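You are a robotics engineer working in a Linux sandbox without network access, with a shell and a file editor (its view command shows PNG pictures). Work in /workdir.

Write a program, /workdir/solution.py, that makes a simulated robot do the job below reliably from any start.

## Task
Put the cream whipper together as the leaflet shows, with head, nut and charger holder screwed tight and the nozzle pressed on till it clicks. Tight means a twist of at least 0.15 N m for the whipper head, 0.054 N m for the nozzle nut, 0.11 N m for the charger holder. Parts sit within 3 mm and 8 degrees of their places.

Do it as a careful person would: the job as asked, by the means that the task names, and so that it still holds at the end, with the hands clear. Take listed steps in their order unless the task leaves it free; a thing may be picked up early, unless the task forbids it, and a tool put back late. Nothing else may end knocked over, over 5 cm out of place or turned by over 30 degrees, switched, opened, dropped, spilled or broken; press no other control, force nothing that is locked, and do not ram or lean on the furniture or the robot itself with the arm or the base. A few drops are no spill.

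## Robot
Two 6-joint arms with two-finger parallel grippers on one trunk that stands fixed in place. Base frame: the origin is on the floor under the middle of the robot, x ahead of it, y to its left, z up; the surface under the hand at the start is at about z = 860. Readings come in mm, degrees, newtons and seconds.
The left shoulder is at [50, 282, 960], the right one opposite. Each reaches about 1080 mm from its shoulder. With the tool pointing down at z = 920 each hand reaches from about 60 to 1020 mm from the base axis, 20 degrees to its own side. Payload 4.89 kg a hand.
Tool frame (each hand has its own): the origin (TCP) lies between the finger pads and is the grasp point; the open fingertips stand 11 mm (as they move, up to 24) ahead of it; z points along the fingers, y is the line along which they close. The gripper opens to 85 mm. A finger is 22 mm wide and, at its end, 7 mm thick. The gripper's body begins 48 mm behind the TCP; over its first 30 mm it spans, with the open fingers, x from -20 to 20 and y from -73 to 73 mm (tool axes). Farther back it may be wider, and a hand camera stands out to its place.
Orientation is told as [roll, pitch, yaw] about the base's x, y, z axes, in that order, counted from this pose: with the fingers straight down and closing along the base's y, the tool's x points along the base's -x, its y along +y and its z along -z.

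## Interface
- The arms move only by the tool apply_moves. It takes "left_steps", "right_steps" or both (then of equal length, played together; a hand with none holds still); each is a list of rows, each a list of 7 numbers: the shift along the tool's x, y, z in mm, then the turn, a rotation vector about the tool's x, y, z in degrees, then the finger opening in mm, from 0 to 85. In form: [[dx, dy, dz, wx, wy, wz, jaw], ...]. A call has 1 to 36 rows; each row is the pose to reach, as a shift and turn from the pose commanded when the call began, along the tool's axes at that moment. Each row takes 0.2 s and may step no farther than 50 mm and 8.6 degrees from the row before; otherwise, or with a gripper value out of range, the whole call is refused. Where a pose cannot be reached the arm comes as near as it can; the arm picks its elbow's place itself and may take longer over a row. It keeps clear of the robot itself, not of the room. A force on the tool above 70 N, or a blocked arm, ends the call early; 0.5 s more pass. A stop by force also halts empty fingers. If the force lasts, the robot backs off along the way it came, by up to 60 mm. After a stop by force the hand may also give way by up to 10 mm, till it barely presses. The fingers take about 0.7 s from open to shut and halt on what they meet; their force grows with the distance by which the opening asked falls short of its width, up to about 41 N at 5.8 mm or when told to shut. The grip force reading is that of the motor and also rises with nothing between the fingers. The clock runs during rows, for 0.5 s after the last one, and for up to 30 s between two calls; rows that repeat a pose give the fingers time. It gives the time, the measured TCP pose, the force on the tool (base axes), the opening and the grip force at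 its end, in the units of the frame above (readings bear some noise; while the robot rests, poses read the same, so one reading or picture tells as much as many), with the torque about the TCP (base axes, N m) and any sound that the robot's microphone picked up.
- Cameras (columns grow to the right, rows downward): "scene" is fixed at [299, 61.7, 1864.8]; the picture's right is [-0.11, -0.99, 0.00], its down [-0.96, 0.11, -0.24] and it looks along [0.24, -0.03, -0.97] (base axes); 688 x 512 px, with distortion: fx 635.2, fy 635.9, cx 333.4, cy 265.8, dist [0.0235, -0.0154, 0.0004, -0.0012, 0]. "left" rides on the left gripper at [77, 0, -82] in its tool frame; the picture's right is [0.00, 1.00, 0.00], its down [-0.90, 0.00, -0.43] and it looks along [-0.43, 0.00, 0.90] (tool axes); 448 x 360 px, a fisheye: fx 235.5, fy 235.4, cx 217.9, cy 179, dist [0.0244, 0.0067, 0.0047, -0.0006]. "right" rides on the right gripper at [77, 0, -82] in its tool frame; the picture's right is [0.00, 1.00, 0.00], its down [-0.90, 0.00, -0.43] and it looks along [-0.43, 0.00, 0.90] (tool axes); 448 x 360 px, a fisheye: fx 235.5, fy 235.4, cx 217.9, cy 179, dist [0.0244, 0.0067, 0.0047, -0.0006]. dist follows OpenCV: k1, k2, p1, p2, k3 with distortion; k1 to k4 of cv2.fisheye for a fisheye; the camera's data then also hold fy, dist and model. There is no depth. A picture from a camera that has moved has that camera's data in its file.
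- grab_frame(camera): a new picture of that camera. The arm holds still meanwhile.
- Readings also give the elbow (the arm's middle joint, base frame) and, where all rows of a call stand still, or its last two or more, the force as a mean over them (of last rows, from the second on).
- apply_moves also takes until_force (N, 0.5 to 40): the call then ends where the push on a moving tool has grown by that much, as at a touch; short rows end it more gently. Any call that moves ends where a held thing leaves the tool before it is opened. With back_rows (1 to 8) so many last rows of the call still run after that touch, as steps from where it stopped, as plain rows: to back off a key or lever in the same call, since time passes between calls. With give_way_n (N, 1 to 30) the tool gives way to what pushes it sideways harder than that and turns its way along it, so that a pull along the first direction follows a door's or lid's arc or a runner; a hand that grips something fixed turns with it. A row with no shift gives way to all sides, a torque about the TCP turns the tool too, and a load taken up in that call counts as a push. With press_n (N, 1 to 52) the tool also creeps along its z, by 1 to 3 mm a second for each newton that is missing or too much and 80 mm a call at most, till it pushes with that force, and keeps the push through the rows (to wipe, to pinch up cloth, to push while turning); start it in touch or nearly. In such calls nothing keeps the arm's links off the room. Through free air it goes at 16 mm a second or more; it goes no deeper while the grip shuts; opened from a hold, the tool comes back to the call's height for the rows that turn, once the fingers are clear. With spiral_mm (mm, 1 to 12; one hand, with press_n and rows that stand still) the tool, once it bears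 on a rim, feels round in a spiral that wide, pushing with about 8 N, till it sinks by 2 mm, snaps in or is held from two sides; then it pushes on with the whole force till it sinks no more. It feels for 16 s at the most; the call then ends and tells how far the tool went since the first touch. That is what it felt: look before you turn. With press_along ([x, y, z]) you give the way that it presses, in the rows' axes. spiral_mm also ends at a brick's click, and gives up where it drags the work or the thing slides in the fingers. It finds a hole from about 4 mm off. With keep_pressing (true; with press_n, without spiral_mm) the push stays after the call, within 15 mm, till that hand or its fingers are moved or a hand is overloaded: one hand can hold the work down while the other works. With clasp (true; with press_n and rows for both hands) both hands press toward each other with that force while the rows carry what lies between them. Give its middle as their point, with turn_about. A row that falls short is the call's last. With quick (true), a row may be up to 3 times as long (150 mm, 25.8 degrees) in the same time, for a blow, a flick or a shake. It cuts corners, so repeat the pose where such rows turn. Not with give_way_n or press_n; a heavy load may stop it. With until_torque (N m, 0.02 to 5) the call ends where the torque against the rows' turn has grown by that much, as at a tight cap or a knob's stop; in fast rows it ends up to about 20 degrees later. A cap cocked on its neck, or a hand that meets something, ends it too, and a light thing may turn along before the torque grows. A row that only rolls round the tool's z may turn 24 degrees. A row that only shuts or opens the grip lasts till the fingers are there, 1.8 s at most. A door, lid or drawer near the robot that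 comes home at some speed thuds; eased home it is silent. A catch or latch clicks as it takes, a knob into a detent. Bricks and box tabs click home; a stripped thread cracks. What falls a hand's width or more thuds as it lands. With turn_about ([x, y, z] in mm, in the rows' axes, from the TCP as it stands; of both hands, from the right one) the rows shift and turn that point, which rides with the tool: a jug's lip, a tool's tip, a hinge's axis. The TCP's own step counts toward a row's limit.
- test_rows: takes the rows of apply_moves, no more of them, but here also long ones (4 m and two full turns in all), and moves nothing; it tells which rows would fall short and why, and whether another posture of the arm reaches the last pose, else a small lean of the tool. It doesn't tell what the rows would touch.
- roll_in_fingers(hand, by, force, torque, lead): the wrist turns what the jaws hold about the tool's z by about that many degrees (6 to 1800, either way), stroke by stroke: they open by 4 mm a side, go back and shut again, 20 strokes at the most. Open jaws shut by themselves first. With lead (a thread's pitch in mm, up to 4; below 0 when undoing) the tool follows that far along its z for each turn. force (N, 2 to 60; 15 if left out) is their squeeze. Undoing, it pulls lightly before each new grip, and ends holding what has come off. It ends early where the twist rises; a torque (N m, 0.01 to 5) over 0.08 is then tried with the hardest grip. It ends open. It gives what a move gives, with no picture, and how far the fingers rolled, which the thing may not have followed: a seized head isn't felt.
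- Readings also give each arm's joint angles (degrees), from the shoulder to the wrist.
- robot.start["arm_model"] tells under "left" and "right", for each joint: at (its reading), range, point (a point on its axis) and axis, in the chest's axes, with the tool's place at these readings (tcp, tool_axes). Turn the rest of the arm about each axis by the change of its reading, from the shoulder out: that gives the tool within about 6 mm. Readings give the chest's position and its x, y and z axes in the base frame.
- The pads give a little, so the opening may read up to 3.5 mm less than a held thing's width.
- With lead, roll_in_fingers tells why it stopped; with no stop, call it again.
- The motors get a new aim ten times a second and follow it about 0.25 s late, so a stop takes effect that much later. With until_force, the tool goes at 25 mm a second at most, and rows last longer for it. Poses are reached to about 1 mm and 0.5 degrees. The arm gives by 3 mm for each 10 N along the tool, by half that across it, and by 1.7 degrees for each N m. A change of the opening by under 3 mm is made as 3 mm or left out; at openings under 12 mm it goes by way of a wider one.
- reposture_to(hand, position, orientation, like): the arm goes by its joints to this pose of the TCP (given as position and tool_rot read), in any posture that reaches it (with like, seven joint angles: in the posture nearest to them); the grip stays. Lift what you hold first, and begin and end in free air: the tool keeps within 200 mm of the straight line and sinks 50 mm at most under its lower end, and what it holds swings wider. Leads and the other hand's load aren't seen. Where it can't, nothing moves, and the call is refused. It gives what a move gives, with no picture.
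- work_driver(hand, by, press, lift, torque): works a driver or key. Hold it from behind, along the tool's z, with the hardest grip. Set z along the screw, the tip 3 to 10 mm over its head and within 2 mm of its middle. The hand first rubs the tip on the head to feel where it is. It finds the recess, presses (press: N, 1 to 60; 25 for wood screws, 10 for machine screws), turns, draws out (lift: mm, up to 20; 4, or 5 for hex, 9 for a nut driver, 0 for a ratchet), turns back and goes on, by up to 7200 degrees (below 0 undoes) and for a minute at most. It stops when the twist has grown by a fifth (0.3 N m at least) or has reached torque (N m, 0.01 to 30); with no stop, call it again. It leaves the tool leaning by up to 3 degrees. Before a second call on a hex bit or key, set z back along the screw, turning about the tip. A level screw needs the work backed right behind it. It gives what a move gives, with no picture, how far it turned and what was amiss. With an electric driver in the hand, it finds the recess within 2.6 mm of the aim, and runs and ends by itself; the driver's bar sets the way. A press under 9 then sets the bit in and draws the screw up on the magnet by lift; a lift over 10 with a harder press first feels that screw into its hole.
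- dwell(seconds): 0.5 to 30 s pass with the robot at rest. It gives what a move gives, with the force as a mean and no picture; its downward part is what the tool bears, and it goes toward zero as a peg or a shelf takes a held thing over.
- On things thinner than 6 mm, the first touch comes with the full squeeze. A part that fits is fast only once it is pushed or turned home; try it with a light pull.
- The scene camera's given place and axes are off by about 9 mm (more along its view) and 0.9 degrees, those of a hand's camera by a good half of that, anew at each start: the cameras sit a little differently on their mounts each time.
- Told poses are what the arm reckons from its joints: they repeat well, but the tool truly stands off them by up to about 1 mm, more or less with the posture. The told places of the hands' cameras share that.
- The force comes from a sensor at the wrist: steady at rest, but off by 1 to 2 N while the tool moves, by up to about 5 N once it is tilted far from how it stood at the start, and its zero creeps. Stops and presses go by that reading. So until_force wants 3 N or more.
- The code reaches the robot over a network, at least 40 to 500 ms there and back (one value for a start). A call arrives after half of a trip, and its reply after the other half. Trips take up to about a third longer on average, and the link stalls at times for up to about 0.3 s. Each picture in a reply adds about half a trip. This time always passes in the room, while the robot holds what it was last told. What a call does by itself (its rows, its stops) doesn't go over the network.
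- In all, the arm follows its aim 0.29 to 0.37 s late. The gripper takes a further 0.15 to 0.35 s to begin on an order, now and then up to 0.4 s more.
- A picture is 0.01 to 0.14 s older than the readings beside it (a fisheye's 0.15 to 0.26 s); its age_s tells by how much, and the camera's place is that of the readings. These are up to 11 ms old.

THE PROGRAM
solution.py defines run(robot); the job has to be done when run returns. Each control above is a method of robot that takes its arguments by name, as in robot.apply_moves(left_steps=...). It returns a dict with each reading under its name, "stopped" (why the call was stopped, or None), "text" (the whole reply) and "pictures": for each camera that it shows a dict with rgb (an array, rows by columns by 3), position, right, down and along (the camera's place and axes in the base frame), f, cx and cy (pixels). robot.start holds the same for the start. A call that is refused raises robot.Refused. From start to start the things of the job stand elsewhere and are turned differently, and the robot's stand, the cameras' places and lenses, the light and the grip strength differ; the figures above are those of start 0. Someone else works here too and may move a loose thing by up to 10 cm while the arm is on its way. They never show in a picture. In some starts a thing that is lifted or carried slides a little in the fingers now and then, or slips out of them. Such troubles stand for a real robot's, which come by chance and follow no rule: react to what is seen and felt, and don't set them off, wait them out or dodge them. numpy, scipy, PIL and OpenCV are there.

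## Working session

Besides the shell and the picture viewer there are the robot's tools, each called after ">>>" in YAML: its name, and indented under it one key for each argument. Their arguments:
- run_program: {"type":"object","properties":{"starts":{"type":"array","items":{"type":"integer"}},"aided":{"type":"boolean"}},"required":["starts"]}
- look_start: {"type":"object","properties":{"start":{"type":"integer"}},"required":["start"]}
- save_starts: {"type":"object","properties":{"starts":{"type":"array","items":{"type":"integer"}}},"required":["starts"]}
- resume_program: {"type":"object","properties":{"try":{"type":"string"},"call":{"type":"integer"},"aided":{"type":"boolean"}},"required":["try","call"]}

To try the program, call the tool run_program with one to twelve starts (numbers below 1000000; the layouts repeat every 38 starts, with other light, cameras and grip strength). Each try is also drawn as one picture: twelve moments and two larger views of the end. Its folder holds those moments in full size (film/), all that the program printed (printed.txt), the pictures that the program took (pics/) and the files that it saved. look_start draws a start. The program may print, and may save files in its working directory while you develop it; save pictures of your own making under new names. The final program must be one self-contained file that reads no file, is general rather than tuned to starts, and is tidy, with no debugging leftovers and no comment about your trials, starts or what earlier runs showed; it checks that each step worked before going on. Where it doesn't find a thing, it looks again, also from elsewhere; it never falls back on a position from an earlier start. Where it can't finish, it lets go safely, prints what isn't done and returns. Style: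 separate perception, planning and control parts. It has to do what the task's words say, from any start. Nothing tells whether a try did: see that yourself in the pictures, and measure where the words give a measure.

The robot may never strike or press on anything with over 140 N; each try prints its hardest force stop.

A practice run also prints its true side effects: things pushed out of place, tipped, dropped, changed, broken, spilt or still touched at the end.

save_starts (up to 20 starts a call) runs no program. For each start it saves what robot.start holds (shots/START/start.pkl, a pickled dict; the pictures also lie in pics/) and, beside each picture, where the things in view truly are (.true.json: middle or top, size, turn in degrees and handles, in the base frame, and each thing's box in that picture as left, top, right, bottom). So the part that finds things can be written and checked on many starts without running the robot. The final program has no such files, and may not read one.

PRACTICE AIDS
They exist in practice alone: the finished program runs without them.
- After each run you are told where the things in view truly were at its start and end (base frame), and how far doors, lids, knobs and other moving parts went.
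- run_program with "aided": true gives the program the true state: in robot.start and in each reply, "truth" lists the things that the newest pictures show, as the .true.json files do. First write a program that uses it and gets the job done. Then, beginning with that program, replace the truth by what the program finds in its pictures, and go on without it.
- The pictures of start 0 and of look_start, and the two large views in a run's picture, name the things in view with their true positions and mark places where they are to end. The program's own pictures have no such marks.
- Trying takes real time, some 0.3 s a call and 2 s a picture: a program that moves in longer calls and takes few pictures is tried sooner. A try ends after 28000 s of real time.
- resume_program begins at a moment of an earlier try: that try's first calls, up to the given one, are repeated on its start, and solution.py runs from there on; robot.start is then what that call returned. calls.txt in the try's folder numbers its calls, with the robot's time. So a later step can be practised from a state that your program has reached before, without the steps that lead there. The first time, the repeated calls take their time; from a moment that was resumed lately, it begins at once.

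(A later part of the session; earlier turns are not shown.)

```bash
cd /workdir && cat src/b_view.py src/c_find.py src/d_kin.py
```

```text
# ======================================================================================
# Perception
# ======================================================================================

def fingertip(opening):
    """How far the fingertips stand ahead of the TCP at this opening."""
    return 24.0 - 57.15 + np.sqrt(57.15 ** 2 - (opening / 2 - 6.0) ** 2)


def finger_boxes(opening):
    """Lowest and highest corners, in the tool's frame, of boxes round the pads and their links."""
    half, tip = opening / 2, fingertip(opening)
    pad = [(-11.5, half - 0.5, tip - 42), (11.5, half + 8, tip + 0.5)]
    link = [(-20, min(half, 12), -60), (20, half + 30, tip - 37)]
    return np.sort(np.array([pad, link, np.multiply(pad, [1, -1, 1]), np.multiply(link, [1, -1, 1])]), axis=1)


class View:
    """One picture with its camera model; mount corrects the told place of the camera."""

    def __init__(self, picture, mount, tool, opening):
        self.rgb, self.tool, self.fingers = picture["rgb"], tool, finger_boxes(opening)
        u, _, v = np.linalg.svd(np.column_stack([picture["right"], picture["down"], picture["along"]]))
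        self.told = Pose(picture["position"], u @ v)
        self.focal = np.array([picture["f"], picture["fy"]])
        self.centre = np.array([picture["cx"], picture["cy"]])
        self.dist = np.array(picture["dist"], float)
        self.size = np.array(self.rgb.shape[1::-1])
        self.set_mount(mount)
        red, green, blue = cv2.split(cv2.GaussianBlur(self.rgb.astype(np.float32), (0, 0), 0.6))
        self.tones = cv2.merge([(red + green + blue) / 3, 1.3 * (red - blue), 1.3 * (red - 2 * green + blue) / 2])
        self.edge_field, self.colours = edge_field(self.tones), colour_maps(self.rgb)

    def set_mount(self, mount):
        self.camera = self.told @ Pose(mount[:3], turn(mount[3:]))

    def project(self, points):
        q, k = self.camera.to_local(points), self.dist
        off = np.hypot(q[..., 0], q[..., 1]) + 1e-9
        angle = np.arctan2(off, q[..., 2])
        bent = angle * np.polyval([k[3], k[2], k[1], k[0], 1], np.minimum(angle, 1.4) ** 2)
        return q[..., :2] * (bent / off)[..., None] * self.focal + self.centre

    def pixel_size(self, point):
        return float(np.linalg.norm(point - self.camera.p) / self.focal[0])

    def in_picture(self, pixels):
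        return np.all((pixels > 4) & (pixels < self.size - 5), axis=-1)

    def behind_hand(self, points):
        """Which points the camera's own gripper hides."""
        eye = self.tool.to_local(self.camera.p)
        way = self.tool.to_local(points) - eye + 1e-9
        ends = (self.fingers - eye)[:, :, None] / way
        enter, leave = ends.min(axis=1).max(axis=2), ends.max(axis=1).min(axis=2)
        return ((enter < leave) & (enter < 1) & (leave > 0)).any(axis=0)

    def sees(self, points, others=()):
        seen = self.in_picture(self.project(points)) & ~self.behind_hand(points)
        for other in others:
            seen &= ~other.hides(points, self.camera.p)
        return seen

    def free_pixels(self, others):
        """1 where neither the gripper nor one of the other things covers the picture."""
        free = np.ones(self.rgb.shape[:2], np.float32)
        corners = [self.tool.to_world(np.stack(np.meshgrid(*box.T), axis=-1).reshape(-1, 3)) for box in self.fingers]
        for points in corners + [other.skin for other in others]:
            cv2.fillConvexPoly(free, cv2.convexHull(np.round(self.project(points)).astype(np.int32)), 0)
        return cv2.erode(free, np.ones((5, 5), np.uint8))

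    def outline(self, thing, others=(), gap=2.5):
        """Visible edge points of a thing: base frame, pixels, and normals in the picture."""
        pose = thing.pose
        points, tangents = thing.shape.edges(pose.to_local(self.camera.p), gap * self.pixel_size(thing.middle))
        points, tangents = pose.to_world(points), tangents @ pose.R.T
        seen = self.sees(points, others)
        points, pixels = points[seen], self.project(points[seen])
        way = unit(self.project(points + 0.1 * tangents[seen]) - pixels)
        return points, pixels, way[:, ::-1] * [-1, 1]

    def nearest_edges(self, pixels, normals, span):
        """Distance along each normal to the best edge within the span, and its strength (0 to 1)."""
        offsets = np.arange(-span - 0.75, span + 0.76, 0.25)
        line = pixels[:, None] + normals[:, None] * offsets[None, :, None]
        sideways = (normals[:, ::-1] * [-1, 1])[:, None]
        tones = sum(cv2.remap(self.tones, (line + k * sideways).astype(np.float32), None, cv2.INTER_CUBIC,
                              borderMode=cv2.BORDER_REPLICATE) for k in (-1, 0, 1)) / 3
        slope = np.linalg.norm(tones[:, 4:] - tones[:, :-4], axis=2)
        left, middle, right, offsets = slope[:, :-2], slope[:, 1:-1], slope[:, 2:], offsets[3:-3]
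        merit = np.minimum(middle, 25) * np.exp(-0.7 * (offsets / span) ** 2) * (middle >= left) * (middle > right)
        best = np.arange(len(pixels)), merit.argmax(axis=1)
        fine = (left[best] - right[best]) / np.minimum(left[best] - 2 * middle[best] + right[best], -1e-6) / 8
        strength = np.clip((middle[best] - 2.5) / 12, 0, 1) * (merit[best] > 0)
        return (offsets[best[1]] + np.clip(fine, -0.2, 0.2)), strength


def slide(direction, doubt):
    """A freedom of a fit: a shift along a direction, with the doubt about its first guess."""
    return np.concatenate([direction, np.zeros(3)]), doubt


def swing(axis, doubt):
    return np.concatenate([np.zeros(3), axis]), doubt


MOUNT_DOUBT = np.array([5.0, 5.0, 7.0, 0.5, 0.5, 0.5])


def refine(views, things, freedoms, others=(), spans=(4, 3, 2, 1.5, 1.5), mount=None):
    """Draws the things' outlines onto the edges in the views; given a mount, fits that as well.

    Returns the things, the share of each outline that lies on edges, and the mount.
    """
    twists = np.array([twist for twist, _ in freedoms])
    count, doubts = len(twists), np.tile([doubt for _, doubt in freedoms], len(things)).astype(float)
    values, shared = np.zeros(len(doubts)), []
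    if mount is not None:
        shared = list(len(values) + np.arange(6))
        doubts, values = np.concatenate([doubts, MOUNT_DOUBT]), np.concatenate([values, mount])
    stiffness = np.diag(1.0 / doubts ** 2)

    def placed(i, x):
        move = x[i * count:(i + 1) * count] @ twists
        return Thing(things[i].shape, things[i].pose.turned(move[3:], things[i].middle).shifted(move[:3]))

    def aim(view, x):
        if shared:
            view.set_mount(x[shared])

    for span in spans:
        normal_matrix, gradient, tally = stiffness.copy(), -stiffness @ values, np.zeros((2, len(things)))
        for i, view in itertools.product(range(len(things)), views):
            aim(view, values)
            thing, free = placed(i, values), list(range(i * count, (i + 1) * count)) + shared
            points, pixels, normals = view.outline(thing, [o for o in others if o.shape is not thing.shape])
            if len(points) < 6:
                continue
            offsets, strength = view.nearest_edges(pixels, normals, span)
            tally[:, i] += np.sum(strength * np.exp(-0.5 * (offsets / 0.7) ** 2)), len(points)
            weights, local, columns = strength / (1 + (offsets / (0.3 * span)) ** 2), thing.pose.to_local(points), []
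            for nudge in 0.01 * np.eye(len(values))[free]:
                aim(view, values + nudge)
                moved = view.project(placed(i, values + nudge).pose.to_world(local))
                columns.append(((moved - pixels) * normals).sum(axis=1) / 0.01)
            jacobian = np.column_stack(columns)
            normal_matrix[np.ix_(free, free)] += jacobian.T @ (jacobian * weights[:, None])
            gradient[free] += jacobian.T @ (weights * offsets)
        values = values + np.linalg.solve(normal_matrix, gradient)
    for view in views:
        aim(view, values)
    return [placed(i, values) for i in range(len(things))], tally[0] / (tally[1] + 1), values[shared]



SEEN, CLEARLY_SEEN = 0.3, 0.45


def ramp(values, low, high):
    return np.clip((values - low) / (high - low), 0, 1)


def colour_maps(rgb):
    """For each colour, how much each pixel looks like it and unlike the wood, from 0 to 1."""
    red, green, blue = cv2.split(np.log(cv2.GaussianBlur(rgb.astype(np.float32), (0, 0), 0.8) + 12))
    warm, lime, light = red - blue, 2 * green - red - blue, (red + green + blue) / 3
    wood = (warm > 0.12) & (lime > 0) & (light > np.median(light)) | (light == light.max())
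    pale = 1 - warm / max(np.median(warm[wood]), 0.12)
    lime, light = lime - np.median(lime[wood]), light - np.median(light[wood])
    return {"red": ramp(-lime, 0.15, 0.45),
            "gold": ramp(lime, 0.06, 0.22),
            "black": ramp(pale, -0.3, 0.3) * ramp(-light, 0.4, 0.9),
            "white": ramp(pale, 0.1, 0.85) * ramp(light, -0.5, 0.0) * ramp(-lime, -0.02, 0.07),
            "steel": ramp(pale, 0.0, 0.7) * ramp(light, -1.2, -0.6) * ramp(-lime, -0.02, 0.07)}


def edge_field(tones):
    """Each pixel's edge direction as a doubled angle, about 1 long where the edge is clear."""
    dx, dy = (cv2.Sobel(tones, cv2.CV_32F, *order, scale=1 / 8) for order in ((1, 0), (0, 1)))
    xx, yy, xy = (dx * dx).sum(axis=2), (dy * dy).sum(axis=2), (dx * dy).sum(axis=2)
    return cv2.merge([xx - yy, 2 * xy]) / (xx + yy + 36)[..., None]


def sample(image, pixels):
    return cv2.remap(image, pixels.astype(np.float32), None, cv2.INTER_LINEAR, borderMode=cv2.BORDER_REPLICATE)


def halo(pixels, width=3.0, count=32):
    """Pixels round the hull of the given ones, and for each the nearest given one."""
    hull = cv2.convexHull(pixels.astype(np.float32))[:, 0]
    hull = np.vstack([hull, hull[:1]])
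    run = np.concatenate([[0], np.cumsum(np.linalg.norm(np.diff(hull, axis=0), axis=1))])
    ring = np.column_stack([np.interp(np.linspace(0, run[-1], count, endpoint=False), run, c) for c in hull.T])
    out = unit(np.roll(ring, -1, axis=0) - np.roll(ring, 1, axis=0))[:, ::-1] * [1, -1]
    return ring + width * out, np.linalg.norm(ring[:, None] - pixels, axis=2).argmin(axis=1)


def evidence(view, thing, shifts, others):
    """How well the thing, moved by each shift, agrees with the view, and how much the view counts."""
    points, pixels, normals = view.outline(thing, others)
    face = thing.pose.to_world(thing.shape.face)
    face = face[view.sees(face, others)]
    if len(points) < 10 or len(face) < 12:
        return 0.0, 0.0

    def moved(points, pixels):
        rates = np.stack([view.project(points + axis) - view.project(points) for axis in (X, Y, Z)])
        return pixels + np.tensordot(shifts, rates, 1)

    doubled = np.column_stack([normals[:, 0] ** 2 - normals[:, 1] ** 2, 2 * normals[:, 0] * normals[:, 1]])
    lines = (sample(view.edge_field, moved(points, pixels)) * doubled).sum(axis=2).mean(axis=1)
    weight = (len(face) / len(thing.shape.face)) ** 2 / view.pixel_size(thing.middle) ** 2
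    if thing.shape.colour == "wood":
        return lines, weight
    colour, (around, nearest) = view.colours[thing.shape.colour], halo(pixels)
    inside = sample(colour, moved(face, view.project(face))).mean(axis=1)
    outside = sample(colour, moved(points[nearest], around)).mean(axis=1)
    return 0.65 * lines + 0.35 * (inside - outside) / (1.2 - outside), weight


def match(views, things, reach, others=(), plane=(X, Y)):
    """Slides each guess over a plane; returns (score, thing) for each, the best first."""
    step = max(0.7, 1.4 * min(view.pixel_size(things[0].middle) for view in views))
    ticks = step * np.arange(-np.ceil(reach / step), np.ceil(reach / step) + 1)
    shifts = np.array(list(itertools.product(ticks, repeat=len(plane)))) @ np.array(plane)
    results = []
    for thing in things:
        found = [evidence(view, thing, shifts, others) for view in views]
        scores = sum(score * weight for score, weight in found) / (sum(weight for _, weight in found) + 0.1)
        results.append((float(np.max(scores)), thing.shifted(shifts[np.argmax(scores)])))
    return sorted(results, key=lambda result: -result[0])


def spots(views, guesses, grid, others, count):
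    """(score, place) where on a level grid the colour of a part, guessed at the origin, shows best."""
    cell = np.linalg.norm(grid[0, 1] - grid[0, 0])
    face = np.vstack([guess.pose.to_world(guess.shape.face) for guess in guesses])
    points, total, weights = grid + Z * face[:, 2].mean(), 0.0, 0.0
    for view in views:
        pixels = view.project(points)
        weight = sample(view.free_pixels(others), pixels) * view.in_picture(pixels)
        weight *= (view.focal[0] / np.linalg.norm(points - view.camera.p, axis=2)) ** 2
        total += weight * np.log(sample(view.colours[guesses[0].shape.colour], pixels) + 0.1)
        weights += weight
    shown = np.exp((total + 0.05 * np.log(0.1)) / (weights + 0.05)).astype(np.float32) - 0.1
    radii = np.hypot(face[:, 0], face[:, 1]) / cell
    size = 2 * int(max(radii.max(), guesses[0].shape.radius / cell)) + 5
    offsets = np.mgrid[-size:size + 1, -size:size + 1]
    rings = np.hypot(*offsets)
    kernel = (np.exp(-(rings[..., None] - radii) ** 2) / (radii + 1)).sum(axis=2)
    strokes = [(np.abs(np.tensordot(heading(angle)[:2], offsets, 1)) < 0.6) & (rings < 0.7 * size)
               for angle in range(0, 180, 15)]
    ground = np.max([cv2.morphologyEx(shown, cv2.MORPH_OPEN, stroke.astype(np.uint8)) for stroke in strokes], axis=0)
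    score = cv2.filter2D((shown - ground) / (1.2 - ground), -1, kernel / kernel.sum())
    peaks = (score == cv2.dilate(score, np.ones((size // 2,) * 2, np.uint8))) & (score > 0.02)
    return sorted(zip(score[peaks], grid[peaks]), key=lambda spot: -spot[0])[:count]


def level_grid(frame, half, step=2.5):
    a, b = (np.arange(-h, h + 1, step) for h in half)
    return frame.to_world(np.stack(np.meshgrid(a, b, [0.0]), axis=-1)[:, :, 0])


def find_board(views):
    """The board's pose, told by the gasket on its post and by the board's edges, or None."""
    grid = level_grid(Pose([520, 0, BOARD_TOP + POST.height]), (320, 560))
    results = [(0.9, None)]
    for view in views:
        for _, spot in spots([view], [Thing(GASKET, Pose())], grid, (), 3):
            score, gasket = match([view], [Thing(GASKET, Pose(spot))], 8)[0]
            if score > SEEN:
                boards = [Thing(BOARD, upright(gasket.pose.at_height(BOARD_TOP).p, yaw) @ Pose(-POST_AT))
                          for yaw in np.arange(-30, 30.1, 0.75)]
                lines, board = match(views, boards, 8)[0]
                results.append((score + 2 * lines, board.pose))
    return best_of(results)[1]


def attitudes(shape):
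    """Lists of guesses at the origin, one list for each way in which the part can rest."""
    standing = [Thing(shape, upright([0, 0, 0], yaw)) for yaw in range(0, 360, 15 if shape is HEAD else 360)]
    if shape is GASKET:
        return [standing, [standing[0].shifted(Z * POST.height)]]
    if shape.name in ROLLING:
        return [standing, [lying(shape, np.zeros(3), azimuth) for azimuth in range(0, 360, 12)]]
    return [standing]


def polish(views, thing, others):
    """(score, thing) of the best fit of a thing that is known to within about 2 mm."""
    freedoms = [slide(X, 4), slide(Y, 4), slide(Z, 0.3)]
    if thing.shape is HEAD or not thing.standing:
        freedoms.append(swing(Z, 8))
    (fit,), _, _ = refine(views, [thing], freedoms, others, spans=(3, 2, 1.5, 1.5))
    return match(views, [fit], 0, others)[0][0], Thing(thing.shape, fit.pose.at_height(thing.pose.p[2]))


def best_of(results):
    return max(results, key=lambda result: result[0], default=(0.0, None))


def track(views, thing, others, reach):
    """(score, thing) for a thing that may have shifted a little since it was last seen."""
    angles = (-16, -8, 0, 8, 16) if thing.shape is HEAD or not thing.standing else (0,)
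    guesses = [Thing(thing.shape, thing.pose.turned(Z * angle, thing.middle)) for angle in angles]
    return polish(views, match(views, guesses, reach, others)[0][1], others)


def recognise(views, guesses, spot, floors, others):
    """(score, thing) for the best of the guesses, set down near a spot on one of the floors."""
    placed = [guess.shifted([*spot[:2], floor]) for guess in guesses for floor in floors]
    ranked = match(views, placed, max(9, 0.3 * guesses[0].shape.height * (not guesses[0].standing)), others)
    turned_round = [result for result in ranked if result[1].pose.axis @ ranked[0][1].pose.axis < -0.9]
    return best_of(polish(views, thing, others) for _, thing in ranked[:2] + turned_round[:1])


def search(views, shape, scene, others, height=None):
    """(score, thing) of the best place for a part anywhere on and round the board, or at that height."""
    grid = level_grid((scene.board @ Pose([-20, 0, 0])).at_height(height or BOARD_TOP), (155, 420))
    results = []
    for guesses in attitudes(shape):
        found = spots(views, guesses, grid, others, 4)
        for shown, spot in found:
            if shown > 0.3 * found[0][0]:
                score, thing = recognise(views, guesses, spot, [height] if height else scene.floors(spot), others)
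                results.append((score + 0.3 * shown, thing))
    return best_of(results)


def find_whipper(views, scene):
    """(score, thing) for the part that marks the whipper, wherever that now stands."""
    landmark = scene.landmark
    score, seen = track(views, landmark, scene.on_landmark, 6)
    if score < CLEARLY_SEEN:
        _, far = search(views, landmark.shape, scene, [], landmark.pose.p[2])
        elsewhere = (0.0, None) if far is None else polish(views, far, [])
        if elsewhere[0] > max(score + 0.05, CLEARLY_SEEN - 0.05):
            return elsewhere
    return score, seen


def gauge(views, thing, others, rise):
    """(score, thing) for a part near its seat that may sit too high, off centre or askew."""
    guesses = [thing.shifted(Z * height) for height in np.arange(0, rise, 1.5)]
    freedoms = [slide(X, 3), slide(Y, 3), slide(Z, 3), swing(X, 2), swing(Y, 2)]
    fits = [refine(views, [guess], freedoms + [swing(Z, 8)] * (thing.shape is HEAD), others)[0][0]
            for _, guess in match(views, guesses, 3, others)[:2]]
    return match(views, fits, 0, others)[0]


def find_newest(views, scene):
    """The part fitted last as the views show it, or None if they rather show the whipper without it."""
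    *earlier, previous, newest = (scene.parts[name] for name in scene.fitted)
    name = newest.shape.name
    around = [thing for thing in earlier + [previous] if thing.shape.name not in COVERED_BY.get(name, ())]
    score, seen = gauge(views, newest, around, min(SEATS[name].entry, 14))
    return seen if score > max(SEEN, track(views, previous, earlier, 3)[0] - 0.08) else None


def calibrate(views, bottle):
    """Finds how a hand's camera truly sits from views of the bottle's mouth all round.

    Returns that mount, the bottle, and the share of the mouth's outline that lies on edges.
    """
    mouth = Thing(MOUTH, bottle.pose.shifted(Z * BOTTLE.height))
    fits = [[match([view], [mouth.shifted(unit(view.camera.p - mouth.middle) * nearer)], 26)[0] for view in views]
            for nearer in range(-24, 25, 4)]
    best = max(fits, key=lambda fit: sum(score for score, _ in fit))
    seen = [view.camera.to_local(thing.pose.p) for view, (_, thing) in zip(views, best)]

    def misses(values):
        for view in views:
            view.set_mount(values[:6])
        true = mouth.pose.p + [*values[6:], 0]
        return np.concatenate([view.camera.to_local(true) - point for view, point in zip(views, seen)]
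                              + [values[:6] / MOUNT_DOUBT / 2])

    values = least_squares(misses, np.zeros(8), loss="soft_l1").x
    (mouth,), (share,), mount = refine(views, [mouth.shifted([*values[6:], 0])], [slide(X, 5), slide(Y, 5)],
                                       spans=(3, 2, 2, 1.5, 1.5), mount=values[:6])
    return mount, Thing(BOTTLE, mouth.pose.at_height(BOARD_TOP)), share


def adjust_mount(views, mount, scene):
    """Refines a mount, its lean above all, on the round parts that show sharp edges."""
    things = [Thing(MOUTH, scene.parts["bottle"].pose.shifted(Z * BOTTLE.height))]
    things += [scene.parts[name] for name in ("gasket", "tube") if name in scene.parts]
    others = [scene.parts[name] for name in ("head", "holder", "charger") if name in scene.parts]
    return refine(views, things, [slide(X, 5), slide(Y, 5)], others, mount=mount)[2]

# ======================================================================================
# Planning
# ======================================================================================

class Kinematics:
    """An arm's chain of joints, to tell what it can reach and how its wrist has to wind."""

    JOINTS = [0, 1, 3, 4, 5, 6]
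    MARGIN = np.array([5, 5, 14, 5, 5, 6])

    def __init__(self, model, chest):
        self.rest = np.array(model["at"], float)[self.JOINTS]
        self.limits = np.array(model["range"], float)[self.JOINTS]
        self.points = chest.to_world(np.array(model["point"], float)[self.JOINTS])
        self.axes = unit(np.array(model["axis"], float)[self.JOINTS]) @ chest.R.T
        self.tool = chest @ Pose(model["tcp"], Rotation.from_matrix(np.transpose(model["tool_axes"])).as_matrix())

    def forward(self, angles):
        """The tool's pose, and a point on each joint's axis with that axis."""
        R, p, points, axes = np.eye(3), np.zeros(3), [], []
        for point, axis, angle in zip(self.points, self.axes, angles - self.rest):
            points.append(p + R @ point)
            axes.append(R @ axis)
            R = R @ turn(axis * angle)
            p = points[-1] - R @ point
        return Pose(p, R) @ self.tool, np.array(points), np.array(axes)

    def solve(self, goal):
        """Joint angles for a tool pose in the working posture, or None."""
        angles = self.rest.copy()
        angles[0] += self.axes[0, 2] * wrap(bearing(goal.p - self.points[0]) - bearing(self.tool.p - self.points[0]))
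        tool, _, axes = self.forward(angles)
        angles[5] += np.sign(axes[5] @ tool.axis) * turn_vector(tool.R.T @ goal.R)[2]
        for _ in range(25):
            tool, points, axes = self.forward(angles)
            error = np.concatenate([(goal.p - tool.p) / 300, cv2.Rodrigues(goal.R @ tool.R.T)[0].ravel()])
            if np.linalg.norm(error) < 1e-4:
                angles[5] = wrap(angles[5])
                inside = (angles > self.limits[:, 0] + self.MARGIN) & (angles < self.limits[:, 1] - self.MARGIN)
                return angles if inside.all() and 20 < angles[4] < 160 else None
            jacobian = np.vstack([np.cross(axes, tool.p - points).T / 300, axes.T])
            step = np.linalg.solve(jacobian.T @ jacobian + 1e-4 * np.eye(6), jacobian.T @ error)
            angles = angles + np.degrees(step * min(1.0, 0.5 / np.abs(step).max()))
        return None

    def slack(self, goal):
        """How far the joints stay from their limits and from a stretched wrist in a reachable pose."""
        angles = self.solve(goal)
        return min((angles - self.limits[:, 0]).min(), (self.limits[:, 1] - angles).min(), 80 - abs(angles[4] - 90))

    def path(self, start, angles, goal, stride, twist):
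        """Tool poses on the straight line to the goal, turned the way the joints can follow."""
        target = self.solve(goal)
        if target is None:
            return None
        slack = turn_vector(self.forward(angles)[0].R.T @ start.R)
        shares = np.linspace(0, 1, 13)
        turns = Rotation.from_matrix([self.forward(angles + s * (target - angles))[0].R for s in shares])
        fastest = np.degrees((turns[:-1].inv() * turns[1:]).magnitude()).max() * 12 + np.linalg.norm(slack)
        count = int(max(1, np.ceil(np.linalg.norm(goal.p - start.p) / stride), np.ceil(fastest / twist)))
        return [Pose(start.p + s * (goal.p - start.p),
                     self.forward(angles + s * (target - angles))[0].R @ turn((1 - s) * slack))
                for s in np.arange(1, count) / count] + [goal]
```

```bash
cd /workdir && cat dev/log.py dev/rv.py dev/dbg.py dev/inj.py dev/ed.py dev/build.py; ls runs | tail -12; ls runs/033_start41
```

```text
import time as _time, traceback as _tb
_LOG=open('log.txt','w'); _S={'link':None,'T':{},'n':0,'views':[],'cell':None}
def _l(*a):
    c=_S['link'].readings['clock'] if _S['link'] else 0
    print(f"[{_S['n']} {c:.0f}]",*a,file=_LOG,flush=True)
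def _th(t):
    if t is None: return 'None'
    s=f"{t.shape.name} {np.round(t.pose.p,1)} "+(f"yaw{t.pose.yaw:.0f} tilt{np.degrees(np.arccos(min(1,t.pose.axis[2]))):.1f}" if t.standing else f"az{bearing(t.pose.axis):.0f}")
    g=_S['T'].get(NAMES.get(t.shape.name))
    if g:
        c=t.middle+(t.pose.R[:,1]*8 if t.shape is HEAD else 0)
        s+=f" | true d{np.round(c[:2]-g['centre'][:2],1)} z{g['foot_top_z']} tilt{g['tilt']}"
    return s
_call=Link.call
def _c(self,control,**kw):
    _S['link']=self; _S['n']+=1
    r=_call(self,control,**kw)
    for t in r.get('truth') or []:
        if t['name'] in NAMES.values():
            o=_S['T'].get(t['name'])
            if o and np.linalg.norm(np.subtract(o['centre'],t['centre']))>2.5 and not any(a.load is not None and NAMES[a.load.shape.name]==t['name'] for a in _S['cell'].arms): _l('   TRUTH',t['name'],o['centre'],'->',t['centre'],'tilt',t['tilt'])
            _S['T'][t['name']]=t
    extra=[x[:140] for x in r['text'].split('\n') if x.startswith('heard')]
    if control=='apply_moves':
        h='left' if 'left_steps' in kw else 'right'; o={k:v for k,v in kw.items() if not k.endswith('steps')}
        if o or r['stopped'] or extra or len(kw[h+'_steps'])==1: _l('  mv',h[0],len(kw[h+'_steps']),*[f'{k[:9]}={v}' for k,v in o.items()],r[h+'_position'],r[h+'_tool_rot'][2],'F',r[h+'_ft_force'],'Tz',r[h+'_ft_torque'][2],'w',r[h+'_grip_width'],(r['stopped'] or '')[:45],*extra)
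    return r
Link.call=_c
_view=Arm.view
def _v(self):
    v=_view(self); v.n=_S['n']
    _S['views'].append(dict(n=v.n,arm=self.name,tool=(v.tool.p,v.tool.R),opening=self.opening,mount=self.mount,load=self.load and (self.load.shape.name,self.load.pose.p,self.load.pose.R),truth=dict(_S['T']),
        parts={k:(t.pose.p,t.pose.R) for k,t in _S['cell'].scene.parts.items()} if _S['cell'].scene else {},fitted=list(_S['cell'].scene.fitted) if _S['cell'].scene else [],board=_S['cell'].scene and (_S['cell'].scene.board.p,_S['cell'].scene.board.R)))
    return v
Arm.view=_v
_depth=[0]
def _wrap(name,fmt):
    f=globals()[name]
    def g(*a,**k):
        _depth[0]+=1; t0=_time.process_time()
        try: r=f(*a,**k)
        finally: _depth[0]-=1
        if _depth[0]==0: _l(name,fmt(r,*a),f'({_time.process_time()-t0:.1f}s)')
        return r
    globals()[name]=g
_st=lambda r,vs,*a:f"{[v.n for v in vs] if len(vs)<4 else len(vs)} {r[0]:.2f} {_th(r[1])}"
for _n in('search','recognise','track','find_whipper','gauge'): _wrap(_n,_st)
_wrap('calibrate',lambda r,*a:f"{r[0]} {r[2]:.2f} {_th(r[1])}"); _wrap('adjust_mount',lambda r,*a:r); _wrap('find_board',lambda r,*a:r and (r.p,r.yaw))
_ps=lambda p:p and f"{np.round(p.p,1)} yaw{bearing(-p.R[:,0]):.0f} ax{np.round(p.axis,2)}"
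_wrap('plan_handling',lambda r,*a:f"{a[2]} {r.arm.name} merit {r.merit:.1f} {_ps(r.grasp)} -> {_ps(r.release)}")
for _n in('plan_insertion','plan_ascent'): _wrap(_n,lambda r,*a:_ps(r))
for _n in('plan_steadying','plan_regrip'): _wrap(_n,lambda r,*a:r and f'{r.arm.name} {r.merit:.1f} {_ps(r.grasp)}')
def _meth(cls,name):
    f=getattr(cls,name)
    def g(self,*a,**k):
        if name!='land': _l('>',name,*[x for x in a if isinstance(x,str)])
        try:
            r=f(self,*a,**k)
            if isinstance(r,float): _l('  =',name,round(r,1))
            return r
        except Setback as e: _l('!! in',name,e); raise
    setattr(cls,name,g)
for _n in('fit','bring_in','handle','set_down','insert','secure','tighten','finish','mend','square_up','touch_top','free_hands','land'): _meth(Job,_n)
for _n in('survey','steady'): _meth(Cell,_n)
_ci=Cell.__init__
def _cinit(self,robot): _S['cell']=self; _ci(self,robot)
Cell.__init__=_cinit
_run=run
def run(robot):
    try: _run(robot)
    except Exception: _l(_tb.format_exc()); print(_tb.format_exc()[-600:])
    finally:
        pickle.dump(_S['views'],open('views.pkl','wb')); sc=_S['cell'].scene
        print('END',_S['n'],_S['link'].readings['clock'],sc and sc.fitted[-1]); _l('END',sc and sc.fitted)
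exec(open('/workdir/dev/off.py').read())
def runviews(run):
    V=pickle.load(open(f'/workdir/runs/{run}/views.pkl','rb')); return {d['n']:d for d in V}
def getview(run,d):
    f=glob.glob(f"/workdir/runs/{run}/pics/*_{d['arm']}.png"); V=[x['n'] for x in runviews(run).values()]
    fs=sorted(x for x in glob.glob(f"/workdir/runs/{run}/pics/*.png") if not x.split('/')[-1].startswith('000'))
    p=fs[V.index(d['n'])]; assert d['arm'] in p
    pic=json.load(open(p[:-4]+'.json')); pic['rgb']=cv2.imread(p)[:,:,::-1].copy()
    v=View(pic,d['mount'],Pose(*d['tool']),d['opening']); v.n=d['n']; return v
def getscene(d):
    s=Scene(Pose(*d['board'])); s.parts={k:Thing(PARTS[k],Pose(*p)) for k,p in d['parts'].items()}; s.fitted=list(d['fitted']); return s
def getload(d): return d['load'] and Thing(PARTS[d['load'][0]],Pose(*d['load'][1:]))
class FakeRobot:
    def __init__(s,n): s.start=pickle.load(open(f'/workdir/shots/{n%38}/start.pkl','rb'))
def getarms(n=0):
    l=Link(FakeRobot(n)); return [Arm(l,'left'),Arm(l,'right')]
def ps(p): return p and f"{np.round(p.p,1)} yaw{bearing(-p.R[:,0]):.0f} ax{np.round(p.axis,2)}"
def truescene(n,rng=None):
    T=starttruth(n); rng=rng or np.random.default_rng(n); s=Scene(find_board(startviews(n)))
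    for k,N in NAMES.items():
        if N not in T: continue
        t=T[N]; p=np.array([*t['centre'][:2],872. if t['centre'][2]-PARTS[k].height/2>866 or k in('nut','nozzle','holder') else 860])
        if k in('nut','nozzle','holder'): s.parts[k]=lying(PARTS[k],p,rng.uniform(0,360))
        elif k=='head': s.parts[k]=Thing(HEAD,upright(p-8*heading(t['yaw']+90),t['yaw']))
        else: s.parts[k]=Thing(PARTS[k],upright(p+Z*18*(k=='gasket')))
    return s
import pickle
np.set_printoptions(precision=2,suppress=True,linewidth=200)
NAMES={'bottle':'whipper bottle','tube':'measuring tube','gasket':'head gasket','head':'whipper head','nut':'nozzle nut','nozzle':'piping nozzle','charger':'gas charger','holder':'charger holder'}
def show(a,tag=''):
    l=a.link.readings; h=a.name
    print(f"{tag:10s} t{l['clock']}",l[h+'_position'],l[h+'_tool_rot'],'F',l[h+'_ft_force'],'T',l[h+'_ft_torque'],'w',l[h+'_grip_width'],l[h+'_grasp_force'],'|',(l['stopped'] or '')[:38],*[x[:150] for x in l['text'].split('\n') if not x.startswith(('left','right','chest','clock','stopped'))])
def tr(link,name):
    for t in link.readings.get('truth') or []:
        if t['name']==NAMES[name]: return t
def ptruth(link,*names):
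    for n in names:
        t=tr(link,n); print('   truth',n,t and (t['centre'],t['yaw'],t['tilt'],t['foot_top_z']))
def overlay(view,things,others=(),S=400,half=None,c=None):
    uv=[view.outline(t,[o for o in list(things)+list(others) if o is not t])[1] for t in things]; uv=np.vstack(uv+[np.zeros((0,2))])
    if len(uv)==0: uv=np.array([[0,0],view.size])
    c=(uv.min(0)+uv.max(0))/2 if c is None else np.array(c); half=half or (uv.max(0)-uv.min(0)).max()/2*1.3+6
    sc=S/2/half; M=np.array([[sc,0,S/2-c[0]*sc],[0,sc,S/2-c[1]*sc]])
    im=cv2.warpAffine(np.ascontiguousarray(view.rgb[:,:,::-1]),M,(S,S),flags=cv2.INTER_CUBIC)
    for q in uv: cv2.circle(im,tuple(int(v*16) for v in (q-c)*sc+S/2),16,(0,255,0),-1,cv2.LINE_AA,4)
    return im
def mont(ims,cols,out):
    ims=list(ims)+[ims[0]*0]*(-len(ims)%cols); cv2.imwrite(out,np.vstack([np.hstack(ims[i:i+cols]) for i in range(0,len(ims),cols)]))
import random as _rnd
_c2=Link.call; _I={'n':{}}
def _inject(self,control,**kw):
    if control=='apply_moves' and len(kw)==1 and _S['cell']:
        key=list(kw)[0]; arm=[a for a in _S['cell'].arms if key.startswith(a.name)][0]; rows=kw[key]
        if arm.load is not None and len(rows)>5:
            name=arm.load.shape.name
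            if _I['n'].get(name,0)<1 and _rnd.random()<P_DROP:
                _I['n'][name]=1; k=_rnd.randrange(0,len(rows)-3); end=min(k+4,len(rows)); w=min(85,arm.opening+8)
                rows=[r[:6]+[r[6] if i<k else w] for i,r in enumerate(rows[:end])]
                r=_c2(self,control,**{key:rows}); _l('   INJECTED DROP',name,'row',k,'of',len(kw[key]),r[arm.name+'_position']); print('DROP',name,r[arm.name+'_position'][2])
                r=_c2(self,control,**{key:[[0,0,0,0,0,0,0]]}); r=dict(r,stopped='stopped: the held thing left the tool'); return r
    return _c2(self,control,**kw)
Link.call=_inject
P_DROP=0.5
def sub(p,old,new):
    p='/workdir/src/'+p if '/' not in p else p
    s=open(p).read(); assert s.count(old)==1,(p,old,s.count(old)); open(p,'w').write(s.replace(old,new))
def between(p,a,b,new):
    p='/workdir/src/'+p if '/' not in p else p
    s=open(p).read(); i=s.index(a); j=s.index(b,i) if b else len(s); open(p,'w').write(s[:i]+new+s[j:])
import sys,glob
src=''.join(open(f).read() for f in sorted(glob.glob('/workdir/src/*.py')))
open('/workdir/dev/core.py','w').write(src)
for f in sys.argv[1:]: src+='\n'+open('/workdir/dev/'+f).read()
open('/workdir/solution.py','w').write(src.rstrip('\n')+'\n')
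032_start45
032_start46
032_start47
032_start48
033_start39
033_start41
033_start43
033_start46
033_start47
033_start49
033_start50
033_start52
calls.txt
film
film.png
log.txt
pics
printed.txt
solution.py
views.pkl
```

```bash
cd /workdir && awk -F'[][ ]' '$2>=250 && $2<=275' runs/033_start50/log.txt | cut -c1-210; echo ------; awk -F'[][ ]' '$2>=228 && $2<=245' runs/033_start43/log.txt | cut -c1-210
```

```text
[250 626]   mv r 29 press_n=5 until_tor=0.07 [464.6, 23.1, 1061.4] -131.9 F [0.4, -0.8, 3.4] Tz 0.03 w 18.9 
[252 629]   mv r 1 [464.7, 23.1, 1060.5] -131.9 F [0.6, -0.4, -0.3] Tz 0.02 w 28.8 
[253 631] plan_regrip right 10.8 [ 464.7   24.  1062.4] yaw-162 ax[ 0.  0. -1.] (0.2s)
[255 637]   mv r 3 until_for=6 [464.3, 23.4, 1061.7] -162.2 F [0.9, -0.2, -0.3] Tz 0.02 w 28.8 
[256 638]   mv r 1 [464.3, 23.4, 1061.9] -161.7 F [0.4, -0.7, 0.0] Tz 0.02 w 18.9 
[257 645]   mv r 29 press_n=5 until_tor=0.07 [464.3, 22.7, 1061.0] -132.6 F [1.8, -1.9, 6.0] Tz 0.03 w 18.9 
[259 648]   mv r 1 [464.8, 23.7, 1061.1] -132.5 F [-0.1, -1.1, -0.5] Tz 0.02 w 28.8 
[260 650] plan_regrip right 10.8 [ 464.7   24.  1062.4] yaw-162 ax[ 0.  0. -1.] (0.1s)
[262 656]   mv r 3 until_for=6 [464.1, 23.4, 1063.2] -161.9 F [-0.3, -0.7, -0.1] Tz 0.02 w 28.8 
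[263 658]   mv r 1 [464.2, 23.3, 1063.3] -161.9 F [0.1, -1.3, -0.5] Tz 0.02 w 17.6 
[264 667]    TRUTH whipper bottle [449.0, 21.0, 940.0] -> [481.0, 53.0, 944.0] tilt 11
[264 667]    TRUTH measuring tube [449.0, 22.0, 991.0] -> [480.0, 43.0, 995.0] tilt 11
[264 667]    TRUTH head gasket [450.0, 22.0, 1011.0] -> [479.0, 40.0, 1014.0] tilt 11
[264 667]    TRUTH whipper head [450.0, 13.0, 1019.0] -> [475.0, 45.0, 1023.0] tilt 11
[264 667]   mv r 29 press_n=5 until_tor=0.07 [463.4, 23.7, 1062.6] -132.3 F [-1.6, 0.6, 4.1] Tz 0.04 w 18.1 
[266 670]    TRUTH whipper bottle [482.0, 53.0, 944.0] -> [483.0, 63.0, 941.0] tilt 2
[266 670]    TRUTH measuring tube [481.0, 43.0, 995.0] -> [483.0, 60.0, 992.0] tilt 2
[266 670]    TRUTH head gasket [480.0, 39.0, 1014.0] -> [483.0, 59.0, 1012.0] tilt 2
[266 670]    TRUTH whipper head [476.0, 45.0, 1023.0] -> [479.0, 66.0, 1020.0] tilt 2
[266 670]    TRUTH nozzle nut [465.0, 25.0, 1041.0] -> [469.0, 49.0, 1041.0] tilt 2
[266 670]   mv r 1 [464.2, 23.2, 1062.7] -132.3 F [0.0, -0.3, -0.4] Tz 0.0 w 28.8 
[267 672]    TRUTH whipper bottle [483.0, 63.0, 941.0] -> [482.0, 65.0, 939.0] tilt 0
[267 672]    TRUTH measuring tube [483.0, 60.0, 992.0] -> [483.0, 65.0, 991.0] tilt 0
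[267 672]    TRUTH head gasket [483.0, 59.0, 1012.0] -> [482.0, 65.0, 1011.0] tilt 0
[267 672]    TRUTH whipper head [479.0, 66.0, 1020.0] -> [478.0, 72.0, 1019.0] tilt 0
[267 672]    TRUTH nozzle nut [469.0, 49.0, 1041.0] -> [468.0, 56.0, 1040.0] tilt 0
[267 672] plan_regrip right 10.8 [ 464.7   24.  1062.4] yaw-162 ax[ 0.  0. -1.] (0.2s)
[269 677]   mv r 3 until_for=6 [464.3, 23.6, 1062.0] -161.8 F [0.1, -0.8, -0.4] Tz 0.02 w 28.8 
[270 679]   mv r 1 [464.3, 23.6, 1062.1] -161.8 F [0.6, -1.1, -0.3] Tz 0.02 w 0.0 
[270 679] !! in secure the jaws did not close on the nut as they should
[270 679] > free_hands
[271 681] > finish nut
[272 683]   mv r 1 [464.5, 23.5, 1107.4] -161.8 F [-0.9, -0.7, -0.5] Tz 0.0 w 70.3 
------
[228 599]   mv r 1 [462.6, -66.4, 1061.7] -140.0 F [0.0, 0.1, -0.3] Tz -0.01 w 28.8 
[229 601] plan_regrip right 12.4 [ 463.1  -65.6 1062.4] yaw-168 ax[ 0.  0. -1.] (0.1s)
[231 607]   mv r 3 until_for=6 [462.2, -66.2, 1063.2] -168.1 F [0.8, 0.1, 0.4] Tz 0.01 w 28.8 
[232 609]   mv r 1 [462.2, -66.4, 1063.4] -168.1 F [0.6, -0.7, 0.6] Tz 0.01 w 18.4 
[233 616]   mv r 29 press_n=5 until_tor=0.07 [462.2, -66.8, 1061.8] -140.2 F [-0.6, -0.6, 4.9] Tz 0.02 w 18.4 
[235 621]   mv r 1 [462.5, -66.6, 1062.8] -140.1 F [-0.4, 0.0, -0.2] Tz -0.01 w 29.2 
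[236 623] plan_regrip right 12.4 [ 463.1  -65.6 1062.4] yaw-168 ax[ 0.  0. -1.] (0.2s)
[238 630]   mv r 3 until_for=6 [462.4, -66.4, 1063.5] -168.2 F [-0.3, -0.8, -0.3] Tz -0.01 w 29.2 
[239 631]   mv r 1 [462.4, -66.5, 1063.6] -168.2 F [-0.1, -1.2, 0.1] Tz 0.0 w 18.4 
[240 637]    TRUTH whipper bottle [448.0, -61.0, 940.0] -> [459.0, -49.0, 940.0] tilt 0
[240 637]    TRUTH measuring tube [448.0, -61.0, 991.0] -> [458.0, -49.0, 991.0] tilt 0
[240 637]    TRUTH head gasket [448.0, -60.0, 1011.0] -> [459.0, -49.0, 1011.0] tilt 0
[240 637]    TRUTH whipper head [445.0, -68.0, 1019.0] -> [451.0, -50.0, 1019.0] tilt 0
[240 637]   mv r 29 press_n=5 until_tor=0.07 [462.3, -66.6, 1062.4] -51.9 F [-0.9, -0.2, 1.4] Tz 0.0 w 17.6 stopped in row 22 (right hand): the torque gr
[242 640]   mv r 1 [462.2, -66.6, 1062.3] -51.0 F [-0.4, 0.4, -0.3] Tz -0.01 w 28.8 
[244 645] > finish nut
[245 646]   mv r 1 [462.3, -66.5, 1097.8] -51.0 F [0.2, 0.8, -0.5] Tz -0.02 w 69.8 
```

```bash
cd /workdir && awk -F'[][ ]' '$2>=452 && $2<=500' runs/033_start41/log.txt | cut -c1-210; ls runs/033_start41/pics | wc -l
```

```text
[454 968] track [454] 0.57 head [531.3  15.  997. ] yaw-176 tilt0.0 | true d[-0.1  1. ] z[997.0, 1041.0] tilt0 (0.0s)
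[455 976]   mv r 36 until_for=3.0 [517.3, 13.9, 1138.5] -160.1 F [-0.7, 0.5, 0.2] Tz 0.01 w 28.8 
[456 981]   mv r 28 until_for=3.0 [516.9, 13.7, 1111.5] -160.1 F [-1.1, -0.1, 0.5] Tz 0.01 w 28.8 stopped in row 24 (right hand): the force on 
[456 981]   = land 0.3
[456 981] > secure holder
[457 988]   mv r 29 press_n=10 until_tor=0.11 [516.7, 13.3, 1109.3] -135.7 F [-2.8, -0.8, 8.6] Tz 0.04 w 28.8 
[459 991]   mv r 1 [516.8, 13.3, 1109.3] -135.7 F [-1.4, 0.5, 0.5] Tz 0.01 w 39.6 
[460 992] plan_regrip right 14.3 [ 517.5   13.5 1109.3] yaw-162 ax[ 0.  0. -1.] (0.1s)
[462 997]   mv r 2 until_for=6 [517.9, 13.4, 1109.1] -161.9 F [-1.5, 1.3, 0.4] Tz 0.01 w 39.6 
[463 999]   mv r 1 [517.9, 13.4, 1109.3] -161.9 F [-1.3, 1.3, 0.8] Tz 0.01 w 28.4 
[464 1005]   mv r 29 press_n=10 until_tor=0.11 [517.6, 13.9, 1107.3] -136.1 F [-2.5, 2.1, 11.3] Tz 0.03 w 27.6 
[466 1009]   mv r 1 [517.7, 13.5, 1108.4] -136.1 F [-1.3, 1.2, 1.0] Tz 0.0 w 40.4 
[467 1011] plan_regrip right 14.3 [ 517.5   13.5 1107.4] yaw-162 ax[ 0.  0. -1.] (0.1s)
[469 1016]   mv r 2 until_for=6 [517.8, 13.5, 1108.3] -161.9 F [-1.0, 1.4, 0.6] Tz 0.01 w 40.4 
[470 1018]   mv r 1 [517.7, 13.6, 1108.4] -161.9 F [-1.7, 1.7, 1.2] Tz 0.01 w 28.4 
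[471 1024]   mv r 29 press_n=10 until_tor=0.11 [517.9, 13.9, 1106.3] -135.6 F [-2.5, 2.8, 8.8] Tz 0.0 w 28.4 
[473 1026]    TRUTH gas charger [516.0, 13.0, 1060.0] -> [518.0, 15.0, 1059.0] tilt 0
[473 1026]   mv r 1 [517.6, 13.3, 1106.5] -136.0 F [-2.1, 1.6, 0.1] Tz 0.0 w 40.4 
[474 1028] plan_regrip right 14.3 [ 517.5   13.5 1107.4] yaw-162 ax[ 0.  0. -1.] (0.1s)
[476 1033]   mv r 2 until_for=6 [517.7, 13.6, 1107.4] -162.1 F [-1.9, 1.3, 0.9] Tz 0.01 w 40.4 
[477 1035]   mv r 1 [517.6, 13.7, 1107.5] -162.1 F [-2.2, 1.8, 1.1] Tz 0.01 w 28.4 
[478 1039]    TRUTH whipper bottle [531.0, 14.0, 940.0] -> [519.0, 0.0, 939.0] tilt 0
[478 1039]    TRUTH measuring tube [531.0, 14.0, 991.0] -> [519.0, 0.0, 991.0] tilt 0
[478 1039]    TRUTH head gasket [531.0, 14.0, 1011.0] -> [519.0, 0.0, 1011.0] tilt 0
[478 1039]    TRUTH whipper head [531.0, 6.0, 1019.0] -> [511.0, -1.0, 1019.0] tilt 0
[478 1039]    TRUTH nozzle nut [548.0, 13.0, 1040.0] -> [521.0, -17.0, 1040.0] tilt 0
[478 1039]    TRUTH piping nozzle [548.0, 13.0, 1062.0] -> [521.0, -17.0, 1062.0] tilt 0
[478 1039]   mv r 29 press_n=10 until_tor=0.11 [517.8, 13.5, 1106.6] 33.9 F [-2.0, 0.5, 1.3] Tz -0.11 w 28.4 stopped in row 16 (right hand): the torque gr
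[480 1041]   mv r 1 [517.8, 13.5, 1106.6] 33.9 F [-2.0, 0.2, 0.9] Tz 0.0 w 40.4 
[482 1045] > finish holder
[483 1046]   mv r 1 [517.4, 13.4, 1139.7] 33.9 F [-1.3, 1.3, -0.2] Tz -0.01 w 70.4 
[487 1054] find_whipper [485, 487] 0.17 head [531.4   9.8 997. ] yaw-168 tilt0.0 | true d[22.1  3. ] z[997.0, 1041.0] tilt0 (1.6s)
[487 1054] !! in finish the whipper is no longer where it was
[487 1054] > free_hands
[488 1058] > survey
402
```

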